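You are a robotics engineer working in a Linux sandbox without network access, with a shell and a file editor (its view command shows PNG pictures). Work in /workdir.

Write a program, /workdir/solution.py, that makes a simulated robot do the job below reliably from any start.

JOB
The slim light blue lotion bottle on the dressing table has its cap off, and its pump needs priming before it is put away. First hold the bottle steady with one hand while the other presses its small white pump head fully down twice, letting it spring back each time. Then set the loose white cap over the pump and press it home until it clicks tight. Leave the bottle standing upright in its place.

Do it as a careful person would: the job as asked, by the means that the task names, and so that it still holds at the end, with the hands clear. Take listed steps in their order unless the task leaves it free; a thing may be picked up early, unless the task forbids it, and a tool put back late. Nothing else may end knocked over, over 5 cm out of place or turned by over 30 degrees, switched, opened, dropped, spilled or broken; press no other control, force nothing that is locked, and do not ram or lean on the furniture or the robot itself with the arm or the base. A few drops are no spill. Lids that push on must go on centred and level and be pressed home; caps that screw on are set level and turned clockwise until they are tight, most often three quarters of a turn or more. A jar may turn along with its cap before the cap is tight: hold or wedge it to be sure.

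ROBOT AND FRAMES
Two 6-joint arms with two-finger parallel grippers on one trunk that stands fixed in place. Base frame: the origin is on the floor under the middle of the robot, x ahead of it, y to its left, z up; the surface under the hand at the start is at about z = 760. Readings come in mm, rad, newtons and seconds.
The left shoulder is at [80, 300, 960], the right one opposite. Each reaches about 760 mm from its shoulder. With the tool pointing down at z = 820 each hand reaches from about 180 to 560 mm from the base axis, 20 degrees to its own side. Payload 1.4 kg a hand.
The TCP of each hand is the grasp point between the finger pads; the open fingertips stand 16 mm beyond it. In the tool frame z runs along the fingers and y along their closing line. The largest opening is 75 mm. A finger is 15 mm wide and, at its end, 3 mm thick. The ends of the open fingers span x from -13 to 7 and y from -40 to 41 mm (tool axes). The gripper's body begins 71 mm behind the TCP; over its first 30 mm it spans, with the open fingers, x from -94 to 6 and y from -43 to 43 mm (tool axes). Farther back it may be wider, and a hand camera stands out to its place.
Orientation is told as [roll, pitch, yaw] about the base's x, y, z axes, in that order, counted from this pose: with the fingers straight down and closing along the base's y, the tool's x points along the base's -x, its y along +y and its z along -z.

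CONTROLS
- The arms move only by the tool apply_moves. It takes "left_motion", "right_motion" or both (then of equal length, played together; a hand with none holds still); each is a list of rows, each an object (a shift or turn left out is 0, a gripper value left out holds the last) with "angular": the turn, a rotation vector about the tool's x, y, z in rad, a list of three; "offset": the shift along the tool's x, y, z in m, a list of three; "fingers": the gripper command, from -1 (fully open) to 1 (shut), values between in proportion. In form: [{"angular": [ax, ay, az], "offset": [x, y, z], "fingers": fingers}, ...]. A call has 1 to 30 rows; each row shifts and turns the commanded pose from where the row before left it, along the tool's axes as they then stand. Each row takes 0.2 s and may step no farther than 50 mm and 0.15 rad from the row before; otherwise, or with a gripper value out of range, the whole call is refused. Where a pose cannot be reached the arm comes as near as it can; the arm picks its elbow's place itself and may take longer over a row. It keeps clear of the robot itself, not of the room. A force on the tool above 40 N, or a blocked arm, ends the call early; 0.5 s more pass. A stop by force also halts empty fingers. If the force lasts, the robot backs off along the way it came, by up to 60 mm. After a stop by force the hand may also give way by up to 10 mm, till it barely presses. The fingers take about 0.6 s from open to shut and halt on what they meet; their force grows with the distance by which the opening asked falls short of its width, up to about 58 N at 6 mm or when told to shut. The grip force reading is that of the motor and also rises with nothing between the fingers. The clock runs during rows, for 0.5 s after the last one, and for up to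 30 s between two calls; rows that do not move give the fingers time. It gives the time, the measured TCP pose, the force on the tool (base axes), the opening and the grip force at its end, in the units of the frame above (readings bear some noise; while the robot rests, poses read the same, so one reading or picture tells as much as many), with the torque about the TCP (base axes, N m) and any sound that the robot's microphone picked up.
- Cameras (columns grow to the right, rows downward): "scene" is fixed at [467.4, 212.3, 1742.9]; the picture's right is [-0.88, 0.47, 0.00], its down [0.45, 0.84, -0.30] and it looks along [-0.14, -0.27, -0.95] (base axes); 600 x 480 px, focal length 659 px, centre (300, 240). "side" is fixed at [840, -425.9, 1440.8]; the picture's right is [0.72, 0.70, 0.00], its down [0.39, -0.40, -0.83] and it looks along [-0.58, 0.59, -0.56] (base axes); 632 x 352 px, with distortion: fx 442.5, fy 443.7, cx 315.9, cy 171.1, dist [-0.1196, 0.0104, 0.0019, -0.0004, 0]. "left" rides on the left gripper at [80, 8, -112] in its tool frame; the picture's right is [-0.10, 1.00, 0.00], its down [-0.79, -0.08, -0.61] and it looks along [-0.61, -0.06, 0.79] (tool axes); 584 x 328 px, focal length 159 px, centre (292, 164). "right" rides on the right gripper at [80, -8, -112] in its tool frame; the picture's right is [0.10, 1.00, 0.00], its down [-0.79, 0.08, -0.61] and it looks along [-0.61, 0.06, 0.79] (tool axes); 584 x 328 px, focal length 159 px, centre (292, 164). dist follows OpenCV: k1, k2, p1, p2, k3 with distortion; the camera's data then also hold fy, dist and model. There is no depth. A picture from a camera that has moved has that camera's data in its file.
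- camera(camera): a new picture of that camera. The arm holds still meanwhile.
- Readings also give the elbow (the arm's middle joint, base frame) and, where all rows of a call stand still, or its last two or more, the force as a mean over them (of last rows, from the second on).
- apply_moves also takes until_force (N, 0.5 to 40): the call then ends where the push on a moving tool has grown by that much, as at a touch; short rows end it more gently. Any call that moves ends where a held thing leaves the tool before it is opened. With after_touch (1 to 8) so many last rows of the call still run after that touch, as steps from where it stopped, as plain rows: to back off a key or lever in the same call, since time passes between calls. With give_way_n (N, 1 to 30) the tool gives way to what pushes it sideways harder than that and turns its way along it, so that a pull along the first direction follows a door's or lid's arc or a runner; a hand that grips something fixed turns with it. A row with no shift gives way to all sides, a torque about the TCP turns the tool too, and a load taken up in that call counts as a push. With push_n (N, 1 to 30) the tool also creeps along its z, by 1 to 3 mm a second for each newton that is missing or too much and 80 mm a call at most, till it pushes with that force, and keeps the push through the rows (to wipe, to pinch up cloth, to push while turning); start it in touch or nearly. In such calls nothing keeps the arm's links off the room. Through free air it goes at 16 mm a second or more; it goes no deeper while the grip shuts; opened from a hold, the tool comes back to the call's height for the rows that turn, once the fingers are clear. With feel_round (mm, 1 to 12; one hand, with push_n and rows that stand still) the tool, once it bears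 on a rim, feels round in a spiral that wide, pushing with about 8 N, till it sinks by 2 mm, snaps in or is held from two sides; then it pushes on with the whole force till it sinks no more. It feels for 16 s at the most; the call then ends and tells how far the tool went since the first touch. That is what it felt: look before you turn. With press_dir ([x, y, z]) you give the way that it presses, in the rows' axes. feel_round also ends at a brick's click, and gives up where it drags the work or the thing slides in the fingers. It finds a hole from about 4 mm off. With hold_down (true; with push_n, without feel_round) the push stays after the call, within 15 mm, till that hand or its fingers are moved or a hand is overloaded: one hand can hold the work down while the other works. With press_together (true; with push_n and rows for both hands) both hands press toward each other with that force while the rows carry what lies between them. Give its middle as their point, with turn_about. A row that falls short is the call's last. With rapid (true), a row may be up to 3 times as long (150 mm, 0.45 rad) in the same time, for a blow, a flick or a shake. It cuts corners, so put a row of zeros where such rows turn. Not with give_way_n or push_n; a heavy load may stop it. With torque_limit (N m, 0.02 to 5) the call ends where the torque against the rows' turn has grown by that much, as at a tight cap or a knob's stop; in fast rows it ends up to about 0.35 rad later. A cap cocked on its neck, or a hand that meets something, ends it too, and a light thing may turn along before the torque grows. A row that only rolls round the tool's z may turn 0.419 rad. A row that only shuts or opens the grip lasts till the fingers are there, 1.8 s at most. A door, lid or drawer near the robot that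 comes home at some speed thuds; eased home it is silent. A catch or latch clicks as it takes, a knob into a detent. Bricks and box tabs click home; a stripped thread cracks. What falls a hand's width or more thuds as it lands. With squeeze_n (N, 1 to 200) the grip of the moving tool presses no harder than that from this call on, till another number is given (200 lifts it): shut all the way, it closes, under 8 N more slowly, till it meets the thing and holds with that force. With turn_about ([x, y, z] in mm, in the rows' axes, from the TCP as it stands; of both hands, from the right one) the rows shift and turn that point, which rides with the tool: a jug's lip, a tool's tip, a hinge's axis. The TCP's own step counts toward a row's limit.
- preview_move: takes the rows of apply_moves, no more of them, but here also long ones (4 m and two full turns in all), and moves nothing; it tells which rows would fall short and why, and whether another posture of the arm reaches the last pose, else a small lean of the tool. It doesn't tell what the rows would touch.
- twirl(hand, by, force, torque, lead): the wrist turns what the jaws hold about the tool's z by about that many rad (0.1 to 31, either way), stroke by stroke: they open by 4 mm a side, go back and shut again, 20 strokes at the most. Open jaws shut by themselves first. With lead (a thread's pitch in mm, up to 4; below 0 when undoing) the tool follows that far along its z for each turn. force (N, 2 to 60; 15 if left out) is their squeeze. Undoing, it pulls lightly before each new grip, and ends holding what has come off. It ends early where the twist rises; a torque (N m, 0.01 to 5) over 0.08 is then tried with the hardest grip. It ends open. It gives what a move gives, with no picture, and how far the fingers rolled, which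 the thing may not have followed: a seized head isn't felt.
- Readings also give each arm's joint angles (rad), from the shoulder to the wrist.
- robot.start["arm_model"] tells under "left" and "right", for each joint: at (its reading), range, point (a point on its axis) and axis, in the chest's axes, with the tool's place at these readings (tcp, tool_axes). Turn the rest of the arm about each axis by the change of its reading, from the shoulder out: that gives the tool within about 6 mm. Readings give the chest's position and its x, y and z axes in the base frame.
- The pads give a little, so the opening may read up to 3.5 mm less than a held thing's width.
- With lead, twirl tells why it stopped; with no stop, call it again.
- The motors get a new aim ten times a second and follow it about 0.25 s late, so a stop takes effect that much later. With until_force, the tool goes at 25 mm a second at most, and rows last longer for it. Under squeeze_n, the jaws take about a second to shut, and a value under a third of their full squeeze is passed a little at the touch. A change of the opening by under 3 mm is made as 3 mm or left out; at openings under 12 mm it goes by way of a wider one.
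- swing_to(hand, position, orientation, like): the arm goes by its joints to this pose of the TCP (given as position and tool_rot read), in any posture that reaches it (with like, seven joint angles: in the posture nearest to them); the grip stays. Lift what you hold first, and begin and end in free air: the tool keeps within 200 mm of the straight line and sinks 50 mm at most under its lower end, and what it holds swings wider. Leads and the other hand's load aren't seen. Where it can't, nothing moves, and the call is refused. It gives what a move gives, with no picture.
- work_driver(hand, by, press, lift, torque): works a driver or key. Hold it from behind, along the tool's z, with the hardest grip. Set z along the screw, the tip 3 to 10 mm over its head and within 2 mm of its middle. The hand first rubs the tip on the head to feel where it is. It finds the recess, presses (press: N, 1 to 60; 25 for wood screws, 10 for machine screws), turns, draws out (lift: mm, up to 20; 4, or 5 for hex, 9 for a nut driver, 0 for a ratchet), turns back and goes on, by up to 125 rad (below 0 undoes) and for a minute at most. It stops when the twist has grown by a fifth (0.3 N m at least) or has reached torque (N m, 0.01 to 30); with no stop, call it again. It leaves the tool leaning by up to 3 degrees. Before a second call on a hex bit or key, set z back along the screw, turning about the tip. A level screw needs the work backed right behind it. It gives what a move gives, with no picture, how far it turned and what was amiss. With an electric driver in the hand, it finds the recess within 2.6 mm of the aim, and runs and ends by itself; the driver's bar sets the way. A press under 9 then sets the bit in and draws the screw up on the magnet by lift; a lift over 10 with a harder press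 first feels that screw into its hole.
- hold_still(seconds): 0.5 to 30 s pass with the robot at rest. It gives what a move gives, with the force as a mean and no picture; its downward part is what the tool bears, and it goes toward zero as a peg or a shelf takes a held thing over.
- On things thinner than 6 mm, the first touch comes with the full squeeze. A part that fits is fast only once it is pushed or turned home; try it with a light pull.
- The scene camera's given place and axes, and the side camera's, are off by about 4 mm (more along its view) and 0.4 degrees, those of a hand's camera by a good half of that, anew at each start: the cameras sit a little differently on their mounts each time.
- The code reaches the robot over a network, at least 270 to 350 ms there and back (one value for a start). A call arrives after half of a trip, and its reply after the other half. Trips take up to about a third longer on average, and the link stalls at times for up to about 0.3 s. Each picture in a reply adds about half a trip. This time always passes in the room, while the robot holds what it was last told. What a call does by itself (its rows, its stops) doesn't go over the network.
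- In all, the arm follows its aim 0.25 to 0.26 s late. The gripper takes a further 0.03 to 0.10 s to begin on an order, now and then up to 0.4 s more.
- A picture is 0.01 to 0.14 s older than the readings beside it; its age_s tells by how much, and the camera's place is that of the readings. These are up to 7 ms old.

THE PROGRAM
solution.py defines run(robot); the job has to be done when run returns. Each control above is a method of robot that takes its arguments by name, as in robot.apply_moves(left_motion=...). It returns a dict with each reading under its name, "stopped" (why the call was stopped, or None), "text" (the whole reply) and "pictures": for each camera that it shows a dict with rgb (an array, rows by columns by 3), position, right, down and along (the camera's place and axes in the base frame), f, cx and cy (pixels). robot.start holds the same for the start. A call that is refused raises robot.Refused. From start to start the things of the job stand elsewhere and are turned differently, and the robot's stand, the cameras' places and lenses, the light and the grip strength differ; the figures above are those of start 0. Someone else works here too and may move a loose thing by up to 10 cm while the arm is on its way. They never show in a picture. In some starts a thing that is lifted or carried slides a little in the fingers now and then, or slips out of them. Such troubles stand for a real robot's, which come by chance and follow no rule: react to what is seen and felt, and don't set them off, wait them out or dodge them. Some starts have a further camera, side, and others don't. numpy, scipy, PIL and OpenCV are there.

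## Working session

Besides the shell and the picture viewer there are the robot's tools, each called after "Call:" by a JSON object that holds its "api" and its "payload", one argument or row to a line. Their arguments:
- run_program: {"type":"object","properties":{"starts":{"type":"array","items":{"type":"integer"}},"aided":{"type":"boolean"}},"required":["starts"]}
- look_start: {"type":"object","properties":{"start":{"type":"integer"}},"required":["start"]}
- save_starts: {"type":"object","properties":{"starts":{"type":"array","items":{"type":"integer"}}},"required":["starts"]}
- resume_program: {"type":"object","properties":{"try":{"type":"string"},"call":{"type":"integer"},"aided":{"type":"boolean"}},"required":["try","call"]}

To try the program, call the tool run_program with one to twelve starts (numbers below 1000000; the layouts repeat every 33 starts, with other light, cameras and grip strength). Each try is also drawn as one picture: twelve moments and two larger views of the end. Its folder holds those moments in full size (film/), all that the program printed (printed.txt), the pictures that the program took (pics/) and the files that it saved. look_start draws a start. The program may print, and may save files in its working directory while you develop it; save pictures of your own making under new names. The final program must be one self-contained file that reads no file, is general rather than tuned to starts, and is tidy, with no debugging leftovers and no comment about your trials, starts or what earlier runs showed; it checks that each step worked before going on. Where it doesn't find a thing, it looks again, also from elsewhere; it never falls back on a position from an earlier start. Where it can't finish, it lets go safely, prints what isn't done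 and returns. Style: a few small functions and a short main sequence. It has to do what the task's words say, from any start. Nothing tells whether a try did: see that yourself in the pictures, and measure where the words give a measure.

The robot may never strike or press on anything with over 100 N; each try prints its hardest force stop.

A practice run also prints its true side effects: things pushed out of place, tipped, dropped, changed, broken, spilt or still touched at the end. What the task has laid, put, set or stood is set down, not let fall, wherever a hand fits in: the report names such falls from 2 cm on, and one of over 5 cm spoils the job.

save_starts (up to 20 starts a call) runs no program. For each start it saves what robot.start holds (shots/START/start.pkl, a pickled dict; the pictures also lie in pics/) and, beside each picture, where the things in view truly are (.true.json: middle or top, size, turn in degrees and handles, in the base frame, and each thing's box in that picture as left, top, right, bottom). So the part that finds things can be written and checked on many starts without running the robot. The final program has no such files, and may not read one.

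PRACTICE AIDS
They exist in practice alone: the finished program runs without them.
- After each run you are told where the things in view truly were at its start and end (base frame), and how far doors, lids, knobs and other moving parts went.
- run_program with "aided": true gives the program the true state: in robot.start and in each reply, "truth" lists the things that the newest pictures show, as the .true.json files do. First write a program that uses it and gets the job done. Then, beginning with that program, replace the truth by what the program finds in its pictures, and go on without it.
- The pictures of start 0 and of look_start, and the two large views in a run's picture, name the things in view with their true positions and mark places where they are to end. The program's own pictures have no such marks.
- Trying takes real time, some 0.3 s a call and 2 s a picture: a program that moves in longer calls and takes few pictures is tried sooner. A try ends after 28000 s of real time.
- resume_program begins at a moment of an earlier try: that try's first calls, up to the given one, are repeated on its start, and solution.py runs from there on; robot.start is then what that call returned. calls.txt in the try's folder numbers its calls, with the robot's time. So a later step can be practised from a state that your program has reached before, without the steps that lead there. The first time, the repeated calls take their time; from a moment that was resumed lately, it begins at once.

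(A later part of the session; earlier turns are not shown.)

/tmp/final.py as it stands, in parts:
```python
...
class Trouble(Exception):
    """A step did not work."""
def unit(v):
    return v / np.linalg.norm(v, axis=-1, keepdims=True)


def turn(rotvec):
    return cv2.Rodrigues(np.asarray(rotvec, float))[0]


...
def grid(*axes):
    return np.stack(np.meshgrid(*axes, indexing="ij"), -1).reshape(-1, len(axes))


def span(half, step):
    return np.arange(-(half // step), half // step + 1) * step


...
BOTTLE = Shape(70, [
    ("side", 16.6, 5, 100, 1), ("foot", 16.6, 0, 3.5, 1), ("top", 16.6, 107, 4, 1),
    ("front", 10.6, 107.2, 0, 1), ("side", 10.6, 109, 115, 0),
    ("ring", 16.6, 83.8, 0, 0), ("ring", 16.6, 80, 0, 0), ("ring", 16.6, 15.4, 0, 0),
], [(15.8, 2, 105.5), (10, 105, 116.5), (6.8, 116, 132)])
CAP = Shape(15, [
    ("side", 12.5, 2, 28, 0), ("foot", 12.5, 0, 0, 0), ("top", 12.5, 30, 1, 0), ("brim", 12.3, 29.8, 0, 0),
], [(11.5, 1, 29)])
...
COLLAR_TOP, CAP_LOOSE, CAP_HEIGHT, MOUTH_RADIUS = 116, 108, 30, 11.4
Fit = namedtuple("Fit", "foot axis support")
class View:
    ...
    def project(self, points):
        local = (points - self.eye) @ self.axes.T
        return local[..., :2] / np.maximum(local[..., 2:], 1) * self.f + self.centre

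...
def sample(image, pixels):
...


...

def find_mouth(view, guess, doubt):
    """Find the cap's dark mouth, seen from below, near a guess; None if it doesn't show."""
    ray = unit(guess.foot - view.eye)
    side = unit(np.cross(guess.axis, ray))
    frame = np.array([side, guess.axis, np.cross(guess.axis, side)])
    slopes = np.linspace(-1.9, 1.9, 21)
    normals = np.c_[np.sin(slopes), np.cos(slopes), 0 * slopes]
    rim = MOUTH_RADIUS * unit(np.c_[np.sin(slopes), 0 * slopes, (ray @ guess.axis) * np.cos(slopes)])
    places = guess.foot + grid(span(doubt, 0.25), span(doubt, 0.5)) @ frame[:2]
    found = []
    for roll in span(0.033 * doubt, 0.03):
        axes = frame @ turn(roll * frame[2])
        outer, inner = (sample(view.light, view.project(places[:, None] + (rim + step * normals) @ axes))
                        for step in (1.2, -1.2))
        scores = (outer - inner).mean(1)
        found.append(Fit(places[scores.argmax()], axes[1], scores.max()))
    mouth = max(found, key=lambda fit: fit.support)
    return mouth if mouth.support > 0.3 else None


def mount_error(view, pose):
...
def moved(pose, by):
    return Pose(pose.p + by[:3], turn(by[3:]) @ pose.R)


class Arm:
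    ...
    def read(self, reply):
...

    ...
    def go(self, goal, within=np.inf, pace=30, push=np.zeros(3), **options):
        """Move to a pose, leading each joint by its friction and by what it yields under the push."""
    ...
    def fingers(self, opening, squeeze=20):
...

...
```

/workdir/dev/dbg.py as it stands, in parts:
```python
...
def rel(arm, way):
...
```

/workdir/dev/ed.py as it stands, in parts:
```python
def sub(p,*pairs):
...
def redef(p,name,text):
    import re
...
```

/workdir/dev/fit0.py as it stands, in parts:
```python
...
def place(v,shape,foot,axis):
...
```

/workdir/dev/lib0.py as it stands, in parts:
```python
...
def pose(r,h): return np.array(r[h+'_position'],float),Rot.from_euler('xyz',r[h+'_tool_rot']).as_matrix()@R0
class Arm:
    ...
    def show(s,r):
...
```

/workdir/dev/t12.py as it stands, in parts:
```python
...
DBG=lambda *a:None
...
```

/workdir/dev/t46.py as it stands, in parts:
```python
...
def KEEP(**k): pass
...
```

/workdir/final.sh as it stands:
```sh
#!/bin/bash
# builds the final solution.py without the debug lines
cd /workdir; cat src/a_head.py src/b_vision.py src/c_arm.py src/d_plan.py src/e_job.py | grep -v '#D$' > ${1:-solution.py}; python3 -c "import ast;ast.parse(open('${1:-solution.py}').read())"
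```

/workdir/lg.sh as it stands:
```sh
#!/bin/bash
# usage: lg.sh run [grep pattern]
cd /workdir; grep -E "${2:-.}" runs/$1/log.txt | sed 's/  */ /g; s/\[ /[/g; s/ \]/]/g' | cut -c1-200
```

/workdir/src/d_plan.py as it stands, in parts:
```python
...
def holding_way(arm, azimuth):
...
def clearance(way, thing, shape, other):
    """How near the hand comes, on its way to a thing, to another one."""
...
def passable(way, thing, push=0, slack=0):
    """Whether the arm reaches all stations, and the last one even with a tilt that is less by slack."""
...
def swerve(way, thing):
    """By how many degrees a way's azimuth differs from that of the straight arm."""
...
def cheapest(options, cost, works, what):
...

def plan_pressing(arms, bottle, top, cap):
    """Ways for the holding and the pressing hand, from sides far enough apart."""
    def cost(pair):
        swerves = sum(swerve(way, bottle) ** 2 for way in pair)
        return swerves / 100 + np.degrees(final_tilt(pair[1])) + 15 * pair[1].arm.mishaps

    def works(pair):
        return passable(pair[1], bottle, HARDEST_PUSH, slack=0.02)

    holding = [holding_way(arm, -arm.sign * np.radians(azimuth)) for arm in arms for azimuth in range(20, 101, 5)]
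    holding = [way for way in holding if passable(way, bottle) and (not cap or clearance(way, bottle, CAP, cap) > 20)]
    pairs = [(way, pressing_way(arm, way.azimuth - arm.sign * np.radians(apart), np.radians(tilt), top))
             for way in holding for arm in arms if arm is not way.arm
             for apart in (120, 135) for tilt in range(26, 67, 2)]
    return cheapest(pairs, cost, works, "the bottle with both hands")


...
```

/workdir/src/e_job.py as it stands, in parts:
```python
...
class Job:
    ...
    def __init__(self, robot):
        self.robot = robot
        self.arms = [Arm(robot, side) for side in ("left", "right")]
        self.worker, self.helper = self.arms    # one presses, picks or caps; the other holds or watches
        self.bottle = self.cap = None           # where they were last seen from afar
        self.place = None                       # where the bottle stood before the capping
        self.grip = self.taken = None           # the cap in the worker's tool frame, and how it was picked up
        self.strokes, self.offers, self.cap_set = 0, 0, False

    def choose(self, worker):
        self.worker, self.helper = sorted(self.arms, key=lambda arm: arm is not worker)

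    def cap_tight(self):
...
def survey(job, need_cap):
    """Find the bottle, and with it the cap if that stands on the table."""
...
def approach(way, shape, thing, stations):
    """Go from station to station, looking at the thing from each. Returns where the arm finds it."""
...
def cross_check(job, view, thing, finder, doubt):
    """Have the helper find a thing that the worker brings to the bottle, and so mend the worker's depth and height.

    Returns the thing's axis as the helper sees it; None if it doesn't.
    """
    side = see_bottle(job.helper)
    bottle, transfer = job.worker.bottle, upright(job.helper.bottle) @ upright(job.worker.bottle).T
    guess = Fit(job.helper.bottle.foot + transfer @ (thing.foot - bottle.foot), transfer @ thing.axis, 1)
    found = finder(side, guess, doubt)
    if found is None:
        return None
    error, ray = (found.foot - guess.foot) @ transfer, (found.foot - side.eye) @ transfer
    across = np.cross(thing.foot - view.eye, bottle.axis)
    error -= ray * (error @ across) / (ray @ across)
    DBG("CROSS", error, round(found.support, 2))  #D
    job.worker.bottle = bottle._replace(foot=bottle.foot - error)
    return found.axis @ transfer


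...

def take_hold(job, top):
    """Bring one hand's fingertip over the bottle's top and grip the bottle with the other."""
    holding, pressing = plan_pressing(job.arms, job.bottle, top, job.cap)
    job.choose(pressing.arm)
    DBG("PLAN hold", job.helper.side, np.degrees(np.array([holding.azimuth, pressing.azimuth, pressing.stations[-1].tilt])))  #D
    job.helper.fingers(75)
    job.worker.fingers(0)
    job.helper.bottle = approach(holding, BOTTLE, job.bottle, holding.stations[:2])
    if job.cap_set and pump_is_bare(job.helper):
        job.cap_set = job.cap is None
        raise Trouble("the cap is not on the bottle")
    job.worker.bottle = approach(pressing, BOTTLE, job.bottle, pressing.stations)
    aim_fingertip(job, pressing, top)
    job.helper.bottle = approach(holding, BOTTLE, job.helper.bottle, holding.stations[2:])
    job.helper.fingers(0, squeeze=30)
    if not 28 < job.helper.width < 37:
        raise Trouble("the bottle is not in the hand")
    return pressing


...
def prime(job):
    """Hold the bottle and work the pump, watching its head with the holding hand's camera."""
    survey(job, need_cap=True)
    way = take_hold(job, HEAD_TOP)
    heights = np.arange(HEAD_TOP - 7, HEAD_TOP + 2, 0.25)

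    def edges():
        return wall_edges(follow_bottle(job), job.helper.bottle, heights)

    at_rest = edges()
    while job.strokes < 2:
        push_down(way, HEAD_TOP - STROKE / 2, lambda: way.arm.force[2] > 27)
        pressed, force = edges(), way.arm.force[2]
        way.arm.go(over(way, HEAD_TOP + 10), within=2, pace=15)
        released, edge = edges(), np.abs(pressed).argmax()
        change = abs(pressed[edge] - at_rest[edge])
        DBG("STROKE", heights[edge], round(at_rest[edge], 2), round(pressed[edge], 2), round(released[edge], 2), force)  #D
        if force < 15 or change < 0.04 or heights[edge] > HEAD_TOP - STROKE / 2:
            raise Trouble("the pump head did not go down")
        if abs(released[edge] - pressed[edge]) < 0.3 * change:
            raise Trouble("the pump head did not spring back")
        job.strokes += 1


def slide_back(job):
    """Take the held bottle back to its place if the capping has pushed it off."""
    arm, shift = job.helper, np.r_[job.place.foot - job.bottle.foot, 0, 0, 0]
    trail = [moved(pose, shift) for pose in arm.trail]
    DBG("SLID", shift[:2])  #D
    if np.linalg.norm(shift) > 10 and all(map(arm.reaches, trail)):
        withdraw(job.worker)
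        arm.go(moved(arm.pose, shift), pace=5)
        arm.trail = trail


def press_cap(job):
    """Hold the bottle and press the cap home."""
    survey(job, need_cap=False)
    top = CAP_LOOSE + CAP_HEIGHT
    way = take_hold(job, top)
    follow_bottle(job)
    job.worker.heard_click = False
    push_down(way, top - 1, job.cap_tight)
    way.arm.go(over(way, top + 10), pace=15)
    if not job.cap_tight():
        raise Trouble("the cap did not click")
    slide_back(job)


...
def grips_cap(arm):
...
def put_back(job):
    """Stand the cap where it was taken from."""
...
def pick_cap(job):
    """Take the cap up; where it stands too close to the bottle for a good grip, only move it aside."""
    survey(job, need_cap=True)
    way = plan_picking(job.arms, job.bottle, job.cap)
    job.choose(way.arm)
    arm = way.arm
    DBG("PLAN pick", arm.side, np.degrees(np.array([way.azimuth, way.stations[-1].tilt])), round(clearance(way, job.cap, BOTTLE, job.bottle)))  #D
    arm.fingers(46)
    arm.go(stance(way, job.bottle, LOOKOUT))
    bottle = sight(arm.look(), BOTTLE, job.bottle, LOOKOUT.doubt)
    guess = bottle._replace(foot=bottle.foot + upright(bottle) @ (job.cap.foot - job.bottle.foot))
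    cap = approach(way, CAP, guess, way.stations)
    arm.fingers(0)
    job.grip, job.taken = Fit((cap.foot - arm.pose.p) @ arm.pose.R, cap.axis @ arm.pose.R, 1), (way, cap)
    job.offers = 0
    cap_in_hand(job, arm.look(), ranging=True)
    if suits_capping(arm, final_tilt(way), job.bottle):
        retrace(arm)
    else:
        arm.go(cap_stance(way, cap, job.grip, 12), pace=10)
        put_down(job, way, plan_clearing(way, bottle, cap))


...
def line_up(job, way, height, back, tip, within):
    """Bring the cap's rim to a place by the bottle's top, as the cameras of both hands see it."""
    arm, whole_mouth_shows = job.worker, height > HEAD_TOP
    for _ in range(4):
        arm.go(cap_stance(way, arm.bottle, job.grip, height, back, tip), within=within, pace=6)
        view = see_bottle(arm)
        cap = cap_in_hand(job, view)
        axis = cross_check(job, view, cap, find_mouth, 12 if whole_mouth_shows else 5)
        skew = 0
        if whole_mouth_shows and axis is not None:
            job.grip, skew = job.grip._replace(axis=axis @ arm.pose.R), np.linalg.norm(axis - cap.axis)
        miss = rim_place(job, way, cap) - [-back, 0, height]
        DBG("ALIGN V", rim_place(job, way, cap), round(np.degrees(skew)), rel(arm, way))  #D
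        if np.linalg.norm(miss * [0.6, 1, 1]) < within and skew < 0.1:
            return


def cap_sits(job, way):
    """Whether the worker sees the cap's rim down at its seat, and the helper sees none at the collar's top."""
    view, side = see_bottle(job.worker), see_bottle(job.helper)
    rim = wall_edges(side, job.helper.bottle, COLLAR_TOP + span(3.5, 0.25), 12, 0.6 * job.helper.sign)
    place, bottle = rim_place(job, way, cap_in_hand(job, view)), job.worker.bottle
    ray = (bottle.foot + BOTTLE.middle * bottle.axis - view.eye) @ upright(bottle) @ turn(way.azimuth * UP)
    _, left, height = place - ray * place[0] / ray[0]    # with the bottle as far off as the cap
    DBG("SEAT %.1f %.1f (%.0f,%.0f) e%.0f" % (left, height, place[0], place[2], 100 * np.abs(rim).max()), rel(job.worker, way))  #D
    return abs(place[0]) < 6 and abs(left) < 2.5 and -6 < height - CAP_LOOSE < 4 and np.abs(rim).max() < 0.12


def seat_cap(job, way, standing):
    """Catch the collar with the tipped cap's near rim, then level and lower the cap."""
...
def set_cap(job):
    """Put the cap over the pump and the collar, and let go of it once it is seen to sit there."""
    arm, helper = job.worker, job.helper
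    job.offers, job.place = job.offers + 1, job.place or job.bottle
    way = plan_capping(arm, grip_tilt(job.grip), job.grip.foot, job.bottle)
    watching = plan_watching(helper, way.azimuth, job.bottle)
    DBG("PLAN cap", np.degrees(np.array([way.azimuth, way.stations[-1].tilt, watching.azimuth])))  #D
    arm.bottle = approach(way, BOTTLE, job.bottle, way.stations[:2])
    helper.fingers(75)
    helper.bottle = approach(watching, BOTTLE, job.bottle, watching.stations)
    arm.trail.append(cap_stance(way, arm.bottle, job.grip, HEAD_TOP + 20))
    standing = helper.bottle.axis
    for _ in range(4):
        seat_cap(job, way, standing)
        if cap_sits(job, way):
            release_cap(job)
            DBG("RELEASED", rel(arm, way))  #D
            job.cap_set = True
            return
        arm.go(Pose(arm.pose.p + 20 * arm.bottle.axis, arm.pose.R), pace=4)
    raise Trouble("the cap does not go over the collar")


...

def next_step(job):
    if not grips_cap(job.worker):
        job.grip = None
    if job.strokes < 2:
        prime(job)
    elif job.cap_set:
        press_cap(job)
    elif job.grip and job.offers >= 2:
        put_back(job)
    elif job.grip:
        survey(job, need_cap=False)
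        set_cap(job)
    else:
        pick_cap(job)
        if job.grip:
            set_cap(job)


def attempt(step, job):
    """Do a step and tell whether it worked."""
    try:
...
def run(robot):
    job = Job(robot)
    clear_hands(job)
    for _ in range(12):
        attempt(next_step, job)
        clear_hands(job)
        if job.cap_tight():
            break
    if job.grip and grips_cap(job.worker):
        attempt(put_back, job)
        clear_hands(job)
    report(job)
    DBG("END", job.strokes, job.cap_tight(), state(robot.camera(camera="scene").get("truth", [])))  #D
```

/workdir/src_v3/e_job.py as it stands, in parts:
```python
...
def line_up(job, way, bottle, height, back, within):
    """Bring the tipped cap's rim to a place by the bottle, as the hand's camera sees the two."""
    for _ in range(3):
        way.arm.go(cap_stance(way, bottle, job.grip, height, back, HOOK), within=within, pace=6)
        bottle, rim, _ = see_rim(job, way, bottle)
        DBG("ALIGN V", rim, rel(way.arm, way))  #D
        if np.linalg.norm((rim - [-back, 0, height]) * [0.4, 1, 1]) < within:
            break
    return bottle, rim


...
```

```bash
cd /workdir; cat > /tmp/e.py <<'EOF'
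exec(open('/workdir/dev/ed.py').read())
redef('b_vision.py','find_mouth','''def find_mouth(view, guess, doubt):
    """Find the cap's dark mouth, seen from below, near a guess; None if it doesn't show."""
    ray = unit(guess.foot - view.eye)
    side = unit(np.cross(guess.axis, ray))
    frame = np.array([side, guess.axis, np.cross(guess.axis, side)])
    slopes = np.linspace(-2.9, 2.9, 21)
    normals = np.c_[np.sin(slopes), np.cos(slopes), 0 * slopes]
    rim = MOUTH_RADIUS * unit(np.c_[np.sin(slopes), 0 * slopes, (ray @ guess.axis) * np.cos(slopes)])
    shifts = grid(span(doubt, 0.5), span(doubt, 0.5)) @ frame[:2]
    places, found = guess.foot + shifts, []
    for roll, blur in grid(span(0.035 * (doubt - 3), 0.03), [0, 0.6, 1.2]):
        axes = frame @ turn(roll * frame[2])
        outer, inner = (sample(view.light, view.project(places[:, None] + (rim + (step - blur) * normals) @ axes))
                        for step in (1.2, -1.2))
        scores = (outer - inner).mean(1) - 0.15 * np.linalg.norm(shifts, axis=1) / doubt
        found.append(Fit(places[scores.argmax()], axes[1], scores.max()))
    mouth = max(found, key=lambda fit: fit.support)
    KEEP(watch=view.picture, mouth=tuple(mouth), guess=tuple(guess), doubt=doubt)  #D
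    return mouth if mouth.support > 0.3 else None
''')
sub('d_plan.py',
("""    holding = [holding_way(arm, -arm.sign * np.radians(azimuth)) for arm in arms for azimuth in range(20, 101, 5)]
    holding = [way for way in holding if passable(way, bottle) and (not cap or clearance(way, bottle, CAP, cap) > 20)]
""",""),
("""             for way in holding for arm in arms if arm is not way.arm
""","""             for way in holding_ways(arms, [bottle], cap) for arm in arms if arm is not way.arm
"""),
("""def plan_pressing(""",'''def holding_ways(arms, places, cap):
    """The ways to hold the bottle at all of these places, clear of the cap."""
    ways = [holding_way(arm, -arm.sign * np.radians(azimuth)) for arm in arms for azimuth in range(20, 101, 5)]
    return [way for way in ways
            if all(passable(way, place) and (not cap or clearance(way, place, CAP, cap) > 20) for place in places)]


def plan_sliding(arms, bottle, place, cap):
    return cheapest(holding_ways(arms, [bottle, place], cap), lambda way: swerve(way, bottle), bool, "the bottle")


def plan_pressing('''))
redef('e_job.py','slide_back','''def slide_back(job):
    """Take the bottle back to its place, from which the capping has pushed it."""
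    way = plan_sliding([job.helper] if job.grip else job.arms, job.bottle, job.place, job.cap)
    job.choose(helper=way.arm)
    arm, shift = way.arm, np.r_[job.place.foot - job.bottle.foot, 0, 0, 0]
    DBG("SLID", arm.side, shift[:2])  #D
    arm.fingers(75)
    grip_bottle(way, job.bottle, way.stations)
    arm.go(moved(arm.pose, shift), pace=5)
    arm.trail = [moved(pose, shift) for pose in arm.trail]
''')
sub('e_job.py',
("""    slide_back(job)
""",""),
("""    def choose(self, worker):
        self.worker, self.helper = sorted(self.arms, key=lambda arm: arm is not worker)
""","""    def choose(self, worker=None, helper=None):
        self.worker, self.helper = sorted(self.arms, key=lambda arm: (arm is not worker, arm is helper))
"""),
("job.choose(pressing.arm)","job.choose(worker=pressing.arm)"),
("    job.choose(way.arm)","    job.choose(worker=way.arm)"),
("self.strokes, self.offers, self.cap_set = 0, 0, False","self.strokes, self.offers, self.nudged, self.cap_set = 0, 0, False, False"),
("""    if found is None:
        return None
    error,""","""    if found is None or (found.foot - job.helper.bottle.foot) @ job.helper.bottle.axis < COLLAR_TOP - 2:
        return None     # anything lower is the bottle's own shoulder
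    error,"""),
("""def take_hold(""",'''def grip_bottle(way, bottle, stations):
    way.arm.bottle = approach(way, BOTTLE, bottle, stations)
    way.arm.fingers(0, squeeze=30)
    if not 28 < way.arm.width < 37:
        raise Trouble("the bottle is not in the hand")


def take_hold('''),
("""    job.helper.bottle = approach(holding, BOTTLE, job.helper.bottle, holding.stations[2:])
    job.helper.fingers(0, squeeze=30)
    if not 28 < job.helper.width < 37:
        raise Trouble("the bottle is not in the hand")
""","""    grip_bottle(holding, job.helper.bottle, holding.stations[2:])
"""),
("""    survey(job, need_cap=True)
    way = take_hold""","""    way = take_hold"""),
("""    survey(job, need_cap=False)
    top =""","""    top ="""),
("""    survey(job, need_cap=True)
    way = plan_picking""","""    way = plan_picking"""),
("""            job.grip, skew = job.grip._replace(axis=axis @ arm.pose.R), np.linalg.norm(axis - cap.axis)
""","""            skew = np.linalg.norm(axis - cap.axis)
            job.grip = job.grip._replace(axis=unit(2 * axis + cap.axis) @ arm.pose.R)
"""),
("""    _, left, height = place - ray * place[0] / ray[0]    # with the bottle as far off as the cap
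    DBG("SEAT %.1f %.1f (%.0f,%.0f) e%.0f" % (left, height, place[0], place[2], 100 * np.abs(rim).max()), rel(job.worker, way))  #D
    return abs(place[0]) < 6 and abs(left) < 2.5 and -6 < height - CAP_LOOSE < 4 and np.abs(rim).max() < 0.12
""","""    _, left, height = place - 0.5 * ray * place[0] / ray[0]    # a gap in depth is partly an error of range
    DBG("SEAT %.1f %.1f (%.0f,%.0f) e%.0f" % (left, height, place[0], place[2], 100 * np.abs(rim).max()), rel(job.worker, way))  #D
    return abs(place[0]) < 7.5 and abs(left) < 2.5 and abs(height - CAP_LOOSE) < 5 and np.abs(rim).max() < 0.12
"""),
("""    job.offers, job.place = job.offers + 1, job.place or job.bottle
""","""    job.offers, job.place, job.nudged = job.offers + 1, job.place or job.bottle, True
    arm.heard_click = False
"""),
("""    for _ in range(4):
        seat_cap(""","""    for _ in range(3):
        seat_cap("""),
("for _ in range(12):\n        attempt(next_step","for _ in range(16):\n        attempt(next_step"))
redef('e_job.py','next_step','''def next_step(job):
    """Look at the table, and do what is due."""
    if not grips_cap(job.worker):
        job.grip = None
    survey(job, need_cap=not (job.grip or job.cap_set))
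    nudged, job.nudged = job.nudged, False
    if job.strokes < 2:
        prime(job)
    elif nudged and np.linalg.norm(job.bottle.foot - job.place.foot) > 12:
        slide_back(job)
    elif job.cap_set:
        press_cap(job)
    elif job.grip and job.offers >= 2:
        put_back(job)
    else:
        if not job.grip:
            pick_cap(job)
        if job.grip:
            set_cap(job)
''')
EOF
python3 /tmp/e.py; ./mk.sh src/d_plan.py src/e_job.py; ./final.sh /tmp/final.py; awk 'length>120{print FILENAME":"FNR": "length}' /tmp/final.py; sed -n '/^def slide_back/,/^def press_cap/p' src/e_job.py; cat dev/t12.py | head -30
```

```text
def slide_back(job):
    """Take the bottle back to its place, from which the capping has pushed it."""
    way = plan_sliding([job.helper] if job.grip else job.arms, job.bottle, job.place, job.cap)
    job.choose(helper=way.arm)
    arm, shift = way.arm, np.r_[job.place.foot - job.bottle.foot, 0, 0, 0]
    DBG("SLID", arm.side, shift[:2])  #D
    arm.fingers(75)
    grip_bottle(way, job.bottle, way.stations)
    arm.go(moved(arm.pose, shift), pace=5)
    arm.trail = [moved(pose, shift) for pose in arm.trail]


def press_cap(job):
import time,sys
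exec(''.join(open('/workdir/'+f).read() for f in('src/a_head.py','dev/dbg.py','src/b_vision.py','src/c_arm.py','src/d_plan.py')))
DBG=lambda *a:None
from common import load,truth
class Rb: pass
for s in (map(int,sys.argv[1:]) if sys.argv[1:] else range(33)):
    d=load(s);r=Rb();r.start=d;arms=[Arm(r,x) for x in('left','right')]
    b,c=(Fit(np.r_[truth(d,n)['centre'][:2],760],UP,1) for n in('face lotion bottle','face lotion bottle cap'))
    t=time.time();D=lambda x:round(np.degrees(x))
    try:
        h,p=plan_pressing(arms,b,133,c);o=f"hold {h.arm.side[0]} {D(h.azimuth)} press {D(p.azimuth)} th {D(p.stations[-1].tilt)}"
    except Trouble as e: o=str(e)
    t1=time.time();c0=c
    try:
      for k in range(3):
        w=plan_picking(arms,b,c);ok=suits_capping(w.arm,final_tilt(w),b);o+=f" | pick {w.arm.side[0]} {D(w.azimuth)} th {D(w.stations[-1].tilt)} room {clearance(w,c,BOTTLE,b):.0f}"
        if ok:
            k=plan_capping(w.arm,final_tilt(w),np.array([15,0,17]),b);v=plan_watching([a for a in arms if a is not w.arm][0],k.azimuth,b);o+=f' | cap {D(k.azimuth)} watch {D(v.azimuth)}'+''.join('.' if w.arm.reaches(stance(k,b,Station(final_tilt(w)+t,h,0,0))) else 'X' for t,h in((0.32,123),(0.32,116),(0,108)));break
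        c=plan_clearing(w,b,c);o+=f" -> {c.foot[:2].round()}"
    except Trouble as e: o+=str(e)
    print(s,b.foot[:2].astype(int),c0.foot[:2].astype(int),o)
```

Call:
{"api": "run_program", "payload": {
  "starts": [201,203,207,210,211,124],
  "aided": true
}}

```text
start 201: the program ran to its end; ended at 295 s after 194 calls; force stops 0; side effects: none; picture: runs/039_start201/film.png
truly, at the start (base frame, mm): face lotion bottle middle [432.0, -73.0, 818.0], turned 90.0 degrees; face lotion bottle pump middle [432.0, -73.0, 886.0], slid to -0.0 (shut 0.0, open 4.0); honey cream jar lid middle [625.0, 365.0, 797.0], turned -75.0 degrees; honey cream jar middle [625.0, 365.0, 780.0], turned -75.0 degrees; aloe cream jar lid middle [660.0, 280.0, 803.0], turned -15.0 degrees; face lotion bottle cap middle [440.0, 50.0, 775.0], turned -90.0 degrees; expired clay mask jar lid middle [640.0, 190.0, 798.0], turned -90.0 degrees; aloe cream jar middle [660.0, 280.0, 782.0], turned -15.0 degrees; expired clay mask jar middle [640.0, 190.0, 781.0], turned -90.0 degrees; shea butter jar lid middle [678.0, 339.0, 795.0], turned -16.0 degrees; shea butter jar middle [678.0, 339.0, 779.0], turned -16.0 degrees; sleep cream jar lid middle [660.0, 445.0, 797.0], turned -132.0 degrees; lip balm stick cap middle [640.0, 110.0, 816.0], turned -90.0 degrees; give-away box middle [700.0, -320.0, 805.0], turned -92.0 degrees; sleep cream jar middle [660.0, 445.0, 781.0], turned -132.0 degrees; lip balm stick middle [640.0, 110.0, 792.0], turned -90.0 degrees
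truly, at the end (base frame, mm): face lotion bottle middle [442.0, -69.0, 818.0], turned 89.0 degrees; face lotion bottle pump middle [442.0, -69.0, 886.0], slid to -0.0 (shut 0.0, open 4.0); face lotion bottle cap middle [442.0, -69.0, 882.0], turned -101.0 degrees; honey cream jar lid middle [625.0, 365.0, 797.0], turned -75.0 degrees; honey cream jar middle [625.0, 365.0, 780.0], turned -75.0 degrees; aloe cream jar lid middle [660.0, 280.0, 803.0], turned -15.0 degrees; sleep cream jar lid middle [660.0, 445.0, 797.0], turned -132.0 degrees; aloe cream jar middle [660.0, 280.0, 782.0], turned -15.0 degrees; shea butter jar lid middle [678.0, 339.0, 795.0], turned -16.0 degrees; expired clay mask jar lid middle [640.0, 190.0, 798.0], turned -90.0 degrees; sleep cream jar middle [660.0, 445.0, 781.0], turned -132.0 degrees; day cream jar lid middle [635.0, 525.0, 798.0], turned -40.0 degrees; shea butter jar middle [678.0, 339.0, 779.0], turned -16.0 degrees; expired clay mask jar middle [640.0, 190.0, 781.0], turned -90.0 degrees; day cream jar middle [635.0, 525.0, 781.0], turned -40.0 degrees; retinol cream jar lid middle [357.0, 679.0, 794.0], turned 0.0 degrees
truly, parts that move: face lotion bottle pump slides from 0 (shut) to 4 (open) mm: -0 at the start, -0 to 4 on the way, -0 at the end
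The pump is primed and the cap is on tight.

start 203: the program ran to its end; ended at 308 s after 188 calls; force stops 0; side effects: none; picture: runs/039_start203/film.png
truly, at the start (base frame, mm): face lotion bottle middle [591.0, 119.0, 818.0], turned 135.0 degrees; face lotion bottle pump middle [591.0, 119.0, 886.0], slid to -0.0 (shut 0.0, open 4.0); face lotion bottle cap middle [540.0, 100.0, 775.0], turned -90.0 degrees; expired clay mask jar lid middle [740.0, 240.0, 798.0], turned -90.0 degrees; honey cream jar lid middle [725.0, 415.0, 797.0], turned -75.0 degrees; expired clay mask jar middle [740.0, 240.0, 781.0], turned -90.0 degrees; honey cream jar middle [725.0, 415.0, 780.0], turned -75.0 degrees; aloe cream jar lid middle [760.0, 330.0, 803.0], turned -15.0 degrees; lip balm stick cap middle [740.0, 160.0, 816.0], turned -90.0 degrees; aloe cream jar middle [760.0, 330.0, 782.0], turned -15.0 degrees; lip balm stick middle [740.0, 160.0, 792.0], turned -90.0 degrees; shea butter jar lid middle [778.0, 389.0, 795.0], turned -16.0 degrees; shea butter jar middle [778.0, 389.0, 779.0], turned -16.0 degrees; lip balm stick cap middle [760.0, 110.0, 816.0], turned -70.0 degrees; give-away box middle [800.0, -270.0, 805.0], turned -92.0 degrees; enzyme mask jar lid middle [802.0, 294.0, 783.0], turned 5.0 degrees
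truly, at the end (base frame, mm): face lotion bottle middle [598.0, 120.0, 818.0], turned 134.0 degrees; face lotion bottle pump middle [598.0, 120.0, 886.0], slid to -0.0 (shut 0.0, open 4.0); face lotion bottle cap middle [598.0, 120.0, 882.0], turned -131.0 degrees; honey cream jar lid middle [725.0, 415.0, 797.0], turned -75.0 degrees; honey cream jar middle [725.0, 415.0, 780.0], turned -75.0 degrees; expired clay mask jar lid middle [740.0, 240.0, 798.0], turned -90.0 degrees; aloe cream jar lid middle [760.0, 330.0, 803.0], turned -15.0 degrees; retinol cream jar lid middle [457.0, 729.0, 794.0], turned 0.0 degrees; expired clay mask jar middle [740.0, 240.0, 781.0], turned -90.0 degrees; aloe cream jar middle [760.0, 330.0, 782.0], turned -15.0 degrees; lip balm stick cap middle [740.0, 160.0, 816.0], turned -90.0 degrees; lip scrub jar lid middle [392.0, 747.0, 775.0], turned 111.0 degrees; shea butter jar lid middle [778.0, 389.0, 795.0], turned -16.0 degrees; slotted basket middle [365.0, 736.0, 755.0], turned -90.0 degrees; lip scrub jar middle [396.0, 745.0, 763.0], turned 111.0 degrees
truly, parts that move: face lotion bottle pump slides from 0 (shut) to 4 (open) mm: -0 at the start, -0 to 4 on the way, -0 at the end
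The pump is primed and the cap is on tight.

start 207: the program ran to its end; ended at 294 s after 197 calls; force stops 0; side effects: none; picture: runs/039_start207/film.png
truly, at the start (base frame, mm): face lotion bottle middle [542.0, -31.0, 818.0], turned -8.0 degrees; face lotion bottle pump middle [542.0, -31.0, 886.0], slid to -0.0 (shut 0.0, open 4.0); honey cream jar lid middle [625.0, 315.0, 797.0], turned -75.0 degrees; honey cream jar middle [625.0, 315.0, 780.0], turned -75.0 degrees; aloe cream jar lid middle [660.0, 230.0, 803.0], turned -15.0 degrees; sleep cream jar lid middle [660.0, 395.0, 797.0], turned -132.0 degrees; aloe cream jar middle [660.0, 230.0, 782.0], turned -15.0 degrees; shea butter jar lid middle [678.0, 289.0, 795.0], turned -16.0 degrees; sleep cream jar middle [660.0, 395.0, 781.0], turned -132.0 degrees; shea butter jar middle [678.0, 289.0, 779.0], turned -16.0 degrees; day cream jar lid middle [635.0, 475.0, 798.0], turned -40.0 degrees; expired clay mask jar lid middle [640.0, 140.0, 798.0], turned -90.0 degrees; day cream jar middle [635.0, 475.0, 781.0], turned -40.0 degrees; expired clay mask jar middle [640.0, 140.0, 781.0], turned -90.0 degrees; face lotion bottle cap middle [440.0, 0.0, 775.0], turned -90.0 degrees; give-away box middle [700.0, -370.0, 805.0], turned -92.0 degrees
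truly, at the end (base frame, mm): face lotion bottle middle [541.0, -35.0, 818.0], turned -9.0 degrees; face lotion bottle pump middle [541.0, -35.0, 886.0], slid to -0.0 (shut 0.0, open 4.0); honey cream jar lid middle [625.0, 315.0, 797.0], turned -75.0 degrees; honey cream jar middle [625.0, 315.0, 780.0], turned -75.0 degrees; sleep cream jar lid middle [660.0, 395.0, 797.0], turned -132.0 degrees; day cream jar lid middle [635.0, 475.0, 798.0], turned -40.0 degrees; sleep cream jar middle [660.0, 395.0, 781.0], turned -132.0 degrees; day cream jar middle [635.0, 475.0, 781.0], turned -40.0 degrees; aloe cream jar lid middle [660.0, 230.0, 803.0], turned -15.0 degrees; shea butter jar lid middle [678.0, 289.0, 795.0], turned -16.0 degrees; aloe cream jar middle [660.0, 230.0, 782.0], turned -15.0 degrees; shea butter jar middle [678.0, 289.0, 779.0], turned -16.0 degrees; face lotion bottle cap middle [541.0, -35.0, 882.0], turned -101.0 degrees; eye patches carton middle [718.0, 354.0, 819.0], turned -53.0 degrees; expired clay mask jar lid middle [640.0, 140.0, 798.0], turned -90.0 degrees; give-away box middle [700.0, -370.0, 805.0], turned -92.0 degrees
truly, parts that move: face lotion bottle pump slides from 0 (shut) to 4 (open) mm: -0 at the start, -0 to 4 on the way, -0 at the end
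The pump is primed and the cap is on tight.

start 210: the program ran to its end; ended at 292 s after 181 calls; force stops 0; side effects: none; picture: runs/039_start210/film.png
truly, at the start (base frame, mm): face lotion bottle middle [455.0, -28.0, 818.0], turned 45.0 degrees; face lotion bottle pump middle [455.0, -28.0, 886.0], slid to -0.0 (shut 0.0, open 4.0); face lotion bottle cap middle [440.0, 100.0, 775.0], turned -90.0 degrees; expired clay mask jar lid middle [640.0, 240.0, 798.0], turned -90.0 degrees; honey cream jar lid middle [625.0, 415.0, 797.0], turned -75.0 degrees; expired clay mask jar middle [640.0, 240.0, 781.0], turned -90.0 degrees; aloe cream jar lid middle [660.0, 330.0, 803.0], turned -15.0 degrees; honey cream jar middle [625.0, 415.0, 780.0], turned -75.0 degrees; aloe cream jar middle [660.0, 330.0, 782.0], turned -15.0 degrees; lip balm stick cap middle [640.0, 160.0, 816.0], turned -90.0 degrees; lip balm stick middle [640.0, 160.0, 792.0], turned -90.0 degrees; shea butter jar lid middle [678.0, 389.0, 795.0], turned -16.0 degrees; give-away box middle [700.0, -270.0, 805.0], turned -92.0 degrees; shea butter jar middle [678.0, 389.0, 779.0], turned -16.0 degrees; enzyme mask jar lid middle [702.0, 294.0, 783.0], turned 5.0 degrees; enzyme mask jar middle [702.0, 294.0, 773.0], turned 5.0 degrees
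truly, at the end (base frame, mm): face lotion bottle middle [459.0, -33.0, 818.0], turned 45.0 degrees; face lotion bottle pump middle [459.0, -33.0, 886.0], slid to -0.0 (shut 0.0, open 4.0); honey cream jar lid middle [625.0, 415.0, 797.0], turned -75.0 degrees; honey cream jar middle [625.0, 415.0, 780.0], turned -75.0 degrees; aloe cream jar lid middle [660.0, 330.0, 803.0], turned -15.0 degrees; face lotion bottle cap middle [459.0, -33.0, 882.0], turned -105.0 degrees; expired clay mask jar lid middle [640.0, 240.0, 798.0], turned -90.0 degrees; aloe cream jar middle [660.0, 330.0, 782.0], turned -15.0 degrees; expired clay mask jar middle [640.0, 240.0, 781.0], turned -90.0 degrees; shea butter jar lid middle [678.0, 389.0, 795.0], turned -16.0 degrees; sleep cream jar lid middle [660.0, 495.0, 797.0], turned -132.0 degrees; lip balm stick cap middle [640.0, 160.0, 816.0], turned -90.0 degrees; shea butter jar middle [678.0, 389.0, 779.0], turned -16.0 degrees; sleep cream jar middle [660.0, 495.0, 781.0], turned -132.0 degrees; lip balm stick middle [640.0, 160.0, 792.0], turned -90.0 degrees; give-away box middle [700.0, -270.0, 805.0], turned -92.0 degrees
truly, parts that move: face lotion bottle pump slides from 0 (shut) to 4 (open) mm: -0 at the start, -0 to 4 on the way, -0 at the end
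The pump is primed and the cap is on tight.

start 211: the program ran to its end; ended at 395 s after 256 calls; force stops 0; side effects: none; picture: runs/039_start211/film.png
truly, at the start (base frame, mm): face lotion bottle middle [576.0, -91.0, 818.0], turned 144.0 degrees; face lotion bottle pump middle [576.0, -91.0, 886.0], slid to -0.0 (shut 0.0, open 4.0); honey cream jar lid middle [675.0, 315.0, 797.0], turned -75.0 degrees; honey cream jar middle [675.0, 315.0, 780.0], turned -75.0 degrees; aloe cream jar lid middle [710.0, 230.0, 803.0], turned -15.0 degrees; face lotion bottle cap middle [490.0, 0.0, 775.0], turned -90.0 degrees; aloe cream jar middle [710.0, 230.0, 782.0], turned -15.0 degrees; sleep cream jar lid middle [710.0, 395.0, 797.0], turned -132.0 degrees; shea butter jar lid middle [728.0, 289.0, 795.0], turned -16.0 degrees; expired clay mask jar lid middle [690.0, 140.0, 798.0], turned -90.0 degrees; sleep cream jar middle [710.0, 395.0, 781.0], turned -132.0 degrees; retinol cream jar lid middle [407.0, 629.0, 794.0], turned 0.0 degrees; shea butter jar middle [728.0, 289.0, 779.0], turned -16.0 degrees; day cream jar lid middle [685.0, 475.0, 798.0], turned -40.0 degrees; expired clay mask jar middle [690.0, 140.0, 781.0], turned -90.0 degrees; day cream jar middle [685.0, 475.0, 781.0], turned -40.0 degrees
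truly, at the end (base frame, mm): face lotion bottle middle [577.0, -98.0, 818.0], turned 144.0 degrees; retinol cream jar lid middle [407.0, 629.0, 794.0], turned 0.0 degrees; face lotion bottle cap middle [577.0, -98.0, 882.0], turned -102.0 degrees; long lip serum pen cap middle [305.0, 614.0, 753.0], turned -93.0 degrees; honey cream jar lid middle [675.0, 315.0, 797.0], turned -75.0 degrees; honey cream jar middle [675.0, 315.0, 780.0], turned -75.0 degrees; lip balm tin lid middle [364.0, 631.0, 746.0], turned -90.0 degrees; lip mask jar lid middle [462.0, 639.0, 764.0], turned -90.0 degrees; eye cream jar lid middle [499.0, 621.0, 756.0], turned -90.0 degrees; slotted basket middle [315.0, 636.0, 755.0], turned -90.0 degrees; day cream jar lid middle [685.0, 475.0, 798.0], turned -40.0 degrees; sleep cream jar lid middle [710.0, 395.0, 797.0], turned -132.0 degrees; renewing serum bottle dropper middle [372.0, 698.0, 786.0], turned -90.0 degrees; day cream jar middle [685.0, 475.0, 781.0], turned -40.0 degrees; essence bottle cap middle [415.0, 701.0, 809.0], turned -90.0 degrees; sleep cream jar middle [710.0, 395.0, 781.0], turned -132.0 degrees
truly, parts that move: face lotion bottle pump slides from 0 (shut) to 4 (open) mm: -0 at the start, -0 to 4 on the way, -0 at the end
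The pump is primed and the cap is on tight.

start 124: the program ran to its end; ended at 285 s after 184 calls; force stops 0; side effects: none; picture: runs/039_start124/film.png
truly, at the start (base frame, mm): face lotion bottle middle [412.0, 7.0, 818.0], turned 96.0 degrees; face lotion bottle pump middle [412.0, 7.0, 886.0], slid to -0.0 (shut 0.0, open 4.0); face lotion bottle cap middle [490.0, 50.0, 775.0], turned -90.0 degrees; honey cream jar lid middle [675.0, 365.0, 797.0], turned -75.0 degrees; honey cream jar middle [675.0, 365.0, 780.0], turned -75.0 degrees; aloe cream jar lid middle [710.0, 280.0, 803.0], turned -15.0 degrees; expired clay mask jar lid middle [690.0, 190.0, 798.0], turned -90.0 degrees; expired clay mask jar middle [690.0, 190.0, 781.0], turned -90.0 degrees; aloe cream jar middle [710.0, 280.0, 782.0], turned -15.0 degrees; shea butter jar lid middle [728.0, 339.0, 795.0], turned -16.0 degrees; shea butter jar middle [728.0, 339.0, 779.0], turned -16.0 degrees; lip balm stick cap middle [690.0, 110.0, 816.0], turned -90.0 degrees; sleep cream jar lid middle [710.0, 445.0, 797.0], turned -132.0 degrees; lip balm stick middle [690.0, 110.0, 792.0], turned -90.0 degrees; give-away box middle [750.0, -320.0, 805.0], turned -92.0 degrees; enzyme mask jar lid middle [752.0, 244.0, 783.0], turned 5.0 degrees
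truly, at the end (base frame, mm): face lotion bottle middle [416.0, -1.0, 818.0], turned 95.0 degrees; face lotion bottle pump middle [416.0, -1.0, 886.0], slid to -0.0 (shut 0.0, open 4.0); honey cream jar lid middle [675.0, 365.0, 797.0], turned -75.0 degrees; honey cream jar middle [675.0, 365.0, 780.0], turned -75.0 degrees; face lotion bottle cap middle [416.0, -1.0, 882.0], turned -75.0 degrees; retinol cream jar lid middle [407.0, 679.0, 794.0], turned 0.0 degrees; aloe cream jar lid middle [710.0, 280.0, 803.0], turned -15.0 degrees; sleep cream jar lid middle [710.0, 445.0, 797.0], turned -132.0 degrees; aloe cream jar middle [710.0, 280.0, 782.0], turned -15.0 degrees; expired clay mask jar lid middle [690.0, 190.0, 798.0], turned -90.0 degrees; day cream jar lid middle [685.0, 525.0, 798.0], turned -40.0 degrees; lip scrub jar lid middle [342.0, 697.0, 775.0], turned 111.0 degrees; expired clay mask jar middle [690.0, 190.0, 781.0], turned -90.0 degrees; lip scrub jar middle [346.0, 695.0, 763.0], turned 111.0 degrees; day cream jar middle [685.0, 525.0, 781.0], turned -40.0 degrees; slotted basket middle [315.0, 686.0, 755.0], turned -90.0 degrees
truly, parts that move: face lotion bottle pump slides from 0 (shut) to 4 (open) mm: -0 at the start, -0 to 4 on the way, -0 at the end
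The pump is primed and the cap is on tight.
```

```bash
cd /workdir; python3 dev/sum.py 039 | sed 's/: .*|| pick/: pick/' | cut -c1-900; ./lg.sh 039_start211 'ALIGN|CROSS|HOOK|SEAT|DRIFT|GRIP' | cut -c1-110 | sed 's/Bt 0.0,0.0 //' | paste -sd' ' | sed 's/ GRIP/\nGRIP/g; s/ HOOK/\nHOOK/g' | head -24
```

```text
124: pick left [-60 42] 24 || cap [-40 42 50] dr3,-3,-2 MOVED[4,-7,0] al8 sk3 h0,-0,-1,-0,-0 0.1 108.0 (0,108) e2 T 0,0,109.5 Bt 0.0,0.0; || hold left [-60 60 26] bare0.03 aim(2,4)3 snap 13N || END 2 True d9 z882] tilt 0
201: pick right [40 38] 29 || cap [30 36 -60] dr6,1,-6 MOVED[8,3,0] al9 sk5 h0,0,-0,0,-0 0.0 109.3 (-1,110) e1 T -1,0,109.5 Bt 0.0,0.0; || hold left [-65 55 26] bare0.02 aim(0,0)1 snap 13N || END 2 True d11 z882] tilt 0
203: pick left [20 50] 24 || cap [-20 50 60] dr2,2,-2 al7 sk2 h1,0,-0,0,0 0.0 109.0 (0,109) e1 T 0,0,108.5 Bt 0.0,0.0; || hold right [55 -65 42] bare0.02 aim(-0,-0)1 snap 11N || END 2 True d7 z882] tilt 0
207: pick right [40 38] 30 || cap [30 39 -60] dr-1,2,1 MOVED[7,5,0] al11 sk7 h-1,-0,2,0,-0 -0.0 108.5 (1,108) e1 T -1,0,109.5 Bt 0.0,0.0; || hold left [-65 55 32] bare0.02 aim(0,0)1 snap 13N || END 2 True d4 z882] tilt 0
210: pick left [-30 38] 52 || cap [-40 38 50] dr-6,4,6 al8 sk2 h0,0,-0,-0,0 0.1 108.2 (2,107) e1 T -1,-1,108.5 Bt 0.0,0.0; || hold left [-65 55 26] bare0.04 aim(2,0)1 snap 12N || END 2 True d6 z882] tilt 0
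211: pick right [30 38] 60 || cap [20 38 -70] dr-3,-2,2 al8 sk7 h3,3,-0,0,-0 0.7 114.1 (-1,115) e22 T -3,0,115.5 Bt 0.0,0.0; dr-2,-2,3 MOVED[9,1,0] al6 sk5 h-0,-0,-0,-1,-0 0.2 107.9 (1,107) e2 T 0,0,109.5 Bt 0.0,0.0; slidleft [-12. -6.] || hold left [-65 55 36] bare0.04 aim(-0,1)0 11N snap 22N MOVED[-9,-8,0] || END 2 True d7 z882] tilt 0
CROSS [-3.5 -4.5 -0.1] 1.26 CROSS [-1.1 -1.5 -1.4] 1.24
GRIP [15.5 0.3 17.3] 38.5 0.79
GRIP [15.7 0.5 17.3] 38.5 0.78 CROSS [-0. -0. -1.] 0.92 ALIGN V [-0.9 0.2 142.2] 7 T -2,-0,143.5 Ct 1 Fz -2
GRIP [16.1 0.6 17.5] 43.1 0.58 CROSS [0.5 0.2 0.5] 0.93 ALIGN V [0.4 -0.7 141.5] 2 T -1,-1,142.5 Ct 5 Fz 0
GRIP [16.2 0.7 17.5] 41.9 0.67 CROSS [-1.3 -0.5 1.1] 0.83 ALIGN V [-4.5 -2. 142.8] 3 T -10,-2,142.5 Ct 21 Fz -0
GRIP [15.9 0.6 17.3] 39.6 0.76 CROSS [0.4 0.2 0.1] 0.76 ALIGN V [-3.5 -1.2 123.5] 0 T -10,-2,123.5 Ct 20 Fz 1
GRIP [16. 0.1 17.3] 39.6 0.86 CROSS [-0.9 -0.3 1.3] 0.87 ALIGN V [-3.8 -0.6 118.1] 0 T -10,-1,116.5 Ct 19 Fz 2
GRIP [16.2 0.4 17.5] 39.6 0.8 CROSS [-1.2 -0.5 0.7] 0.58 ALIGN V [-2.7 0.3 116.6] 0 T -6,1,115.5 Ct 19 Fz 1
GRIP [15.9 0.5 17.3] 39.6 0.84 CROSS [2.2 0.9 -0.8] 0.51 ALIGN V [0.6 0.5 116.1] 0 T -5,1,115.5 Ct 19 Fz -0
GRIP [16.2 0.4 17.4] 39.6 0.84 CROSS [-1.9 -0.8 1.5] 0.53 ALIGN V [-2.6 -0.1 117.9] 0 T -6,0,116.5 Ct 19 Fz -2 DRIFT [-3.4 -2.5 2.]
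HOOK 3.3 T -5,-0,115.5 Ct 19 Fz 3
HOOK 2.6 T -5,1,116.5 Ct 14 Fz 3
HOOK -0.0 T -5,-0,115.5 Ct 11 Fz 3
HOOK 0.2 T -4,0,115.5 Ct 5 Fz 3
HOOK -0.2 T -3,0,115.5 Ct 3 Fz 3
GRIP [16. 0.6 17.3] 39.6 0.82 SEAT 0.7 114.1 (-1,115) e22 T -3,0,115.5 Ct 3 Fz 0
GRIP [16.1 0.8 17.3] 39.6 0.86 CROSS [-0.9 -0.4 0.1] 1.06 ALIGN V [-2.2 1.1 143.2] 5 T -3,1,144.5 Ct 1 Fz -0
GRIP [16.8 0.6 17.8] 43.0 0.71 CROSS [-1.3 -0.5 1.1] 1.06 ALIGN V [-4.6 -2.3 142.2] 0 T -10,-2,141.5 Ct 23 Fz 0
GRIP [16.4 0.9 17.5] 43.0 0.71 CROSS [1. 0.4 1.4] 0.85 ALIGN V [-2.4 -0.6 126.2] 0 T -9,0,124.5 Ct 23 Fz 1
GRIP [16.6 0.6 17.7] 43.0 0.68 CROSS [-0.4 -0.2 -0.2] 0.97 ALIGN V [-3.5 -0.6 123.] 0 T -9,0,123.5 Ct 23 Fz 2
GRIP [16.4 0.5 17.7] 43.0 0.72 CROSS [0. 0. 0.] 0.97 ALIGN V [-3.9 -0.4 117.5] 0 T -10,1,117.5 Ct 23 Fz 2
GRIP [16.7 -0.2 17.9] 43.0 0.72 CROSS [-0.9 -0.3 1.3] 0.62 ALIGN V [-2.4 0.6 117.7] 0 T -8,1,116.5 Ct 23 Fz 0 DRIFT [-2. -2.4 2.7]
HOOK -0.1 T -6,0,116.5 Ct 23 Fz 3
HOOK -0.4 T -4,0,116.5 Ct 17 Fz 3
```

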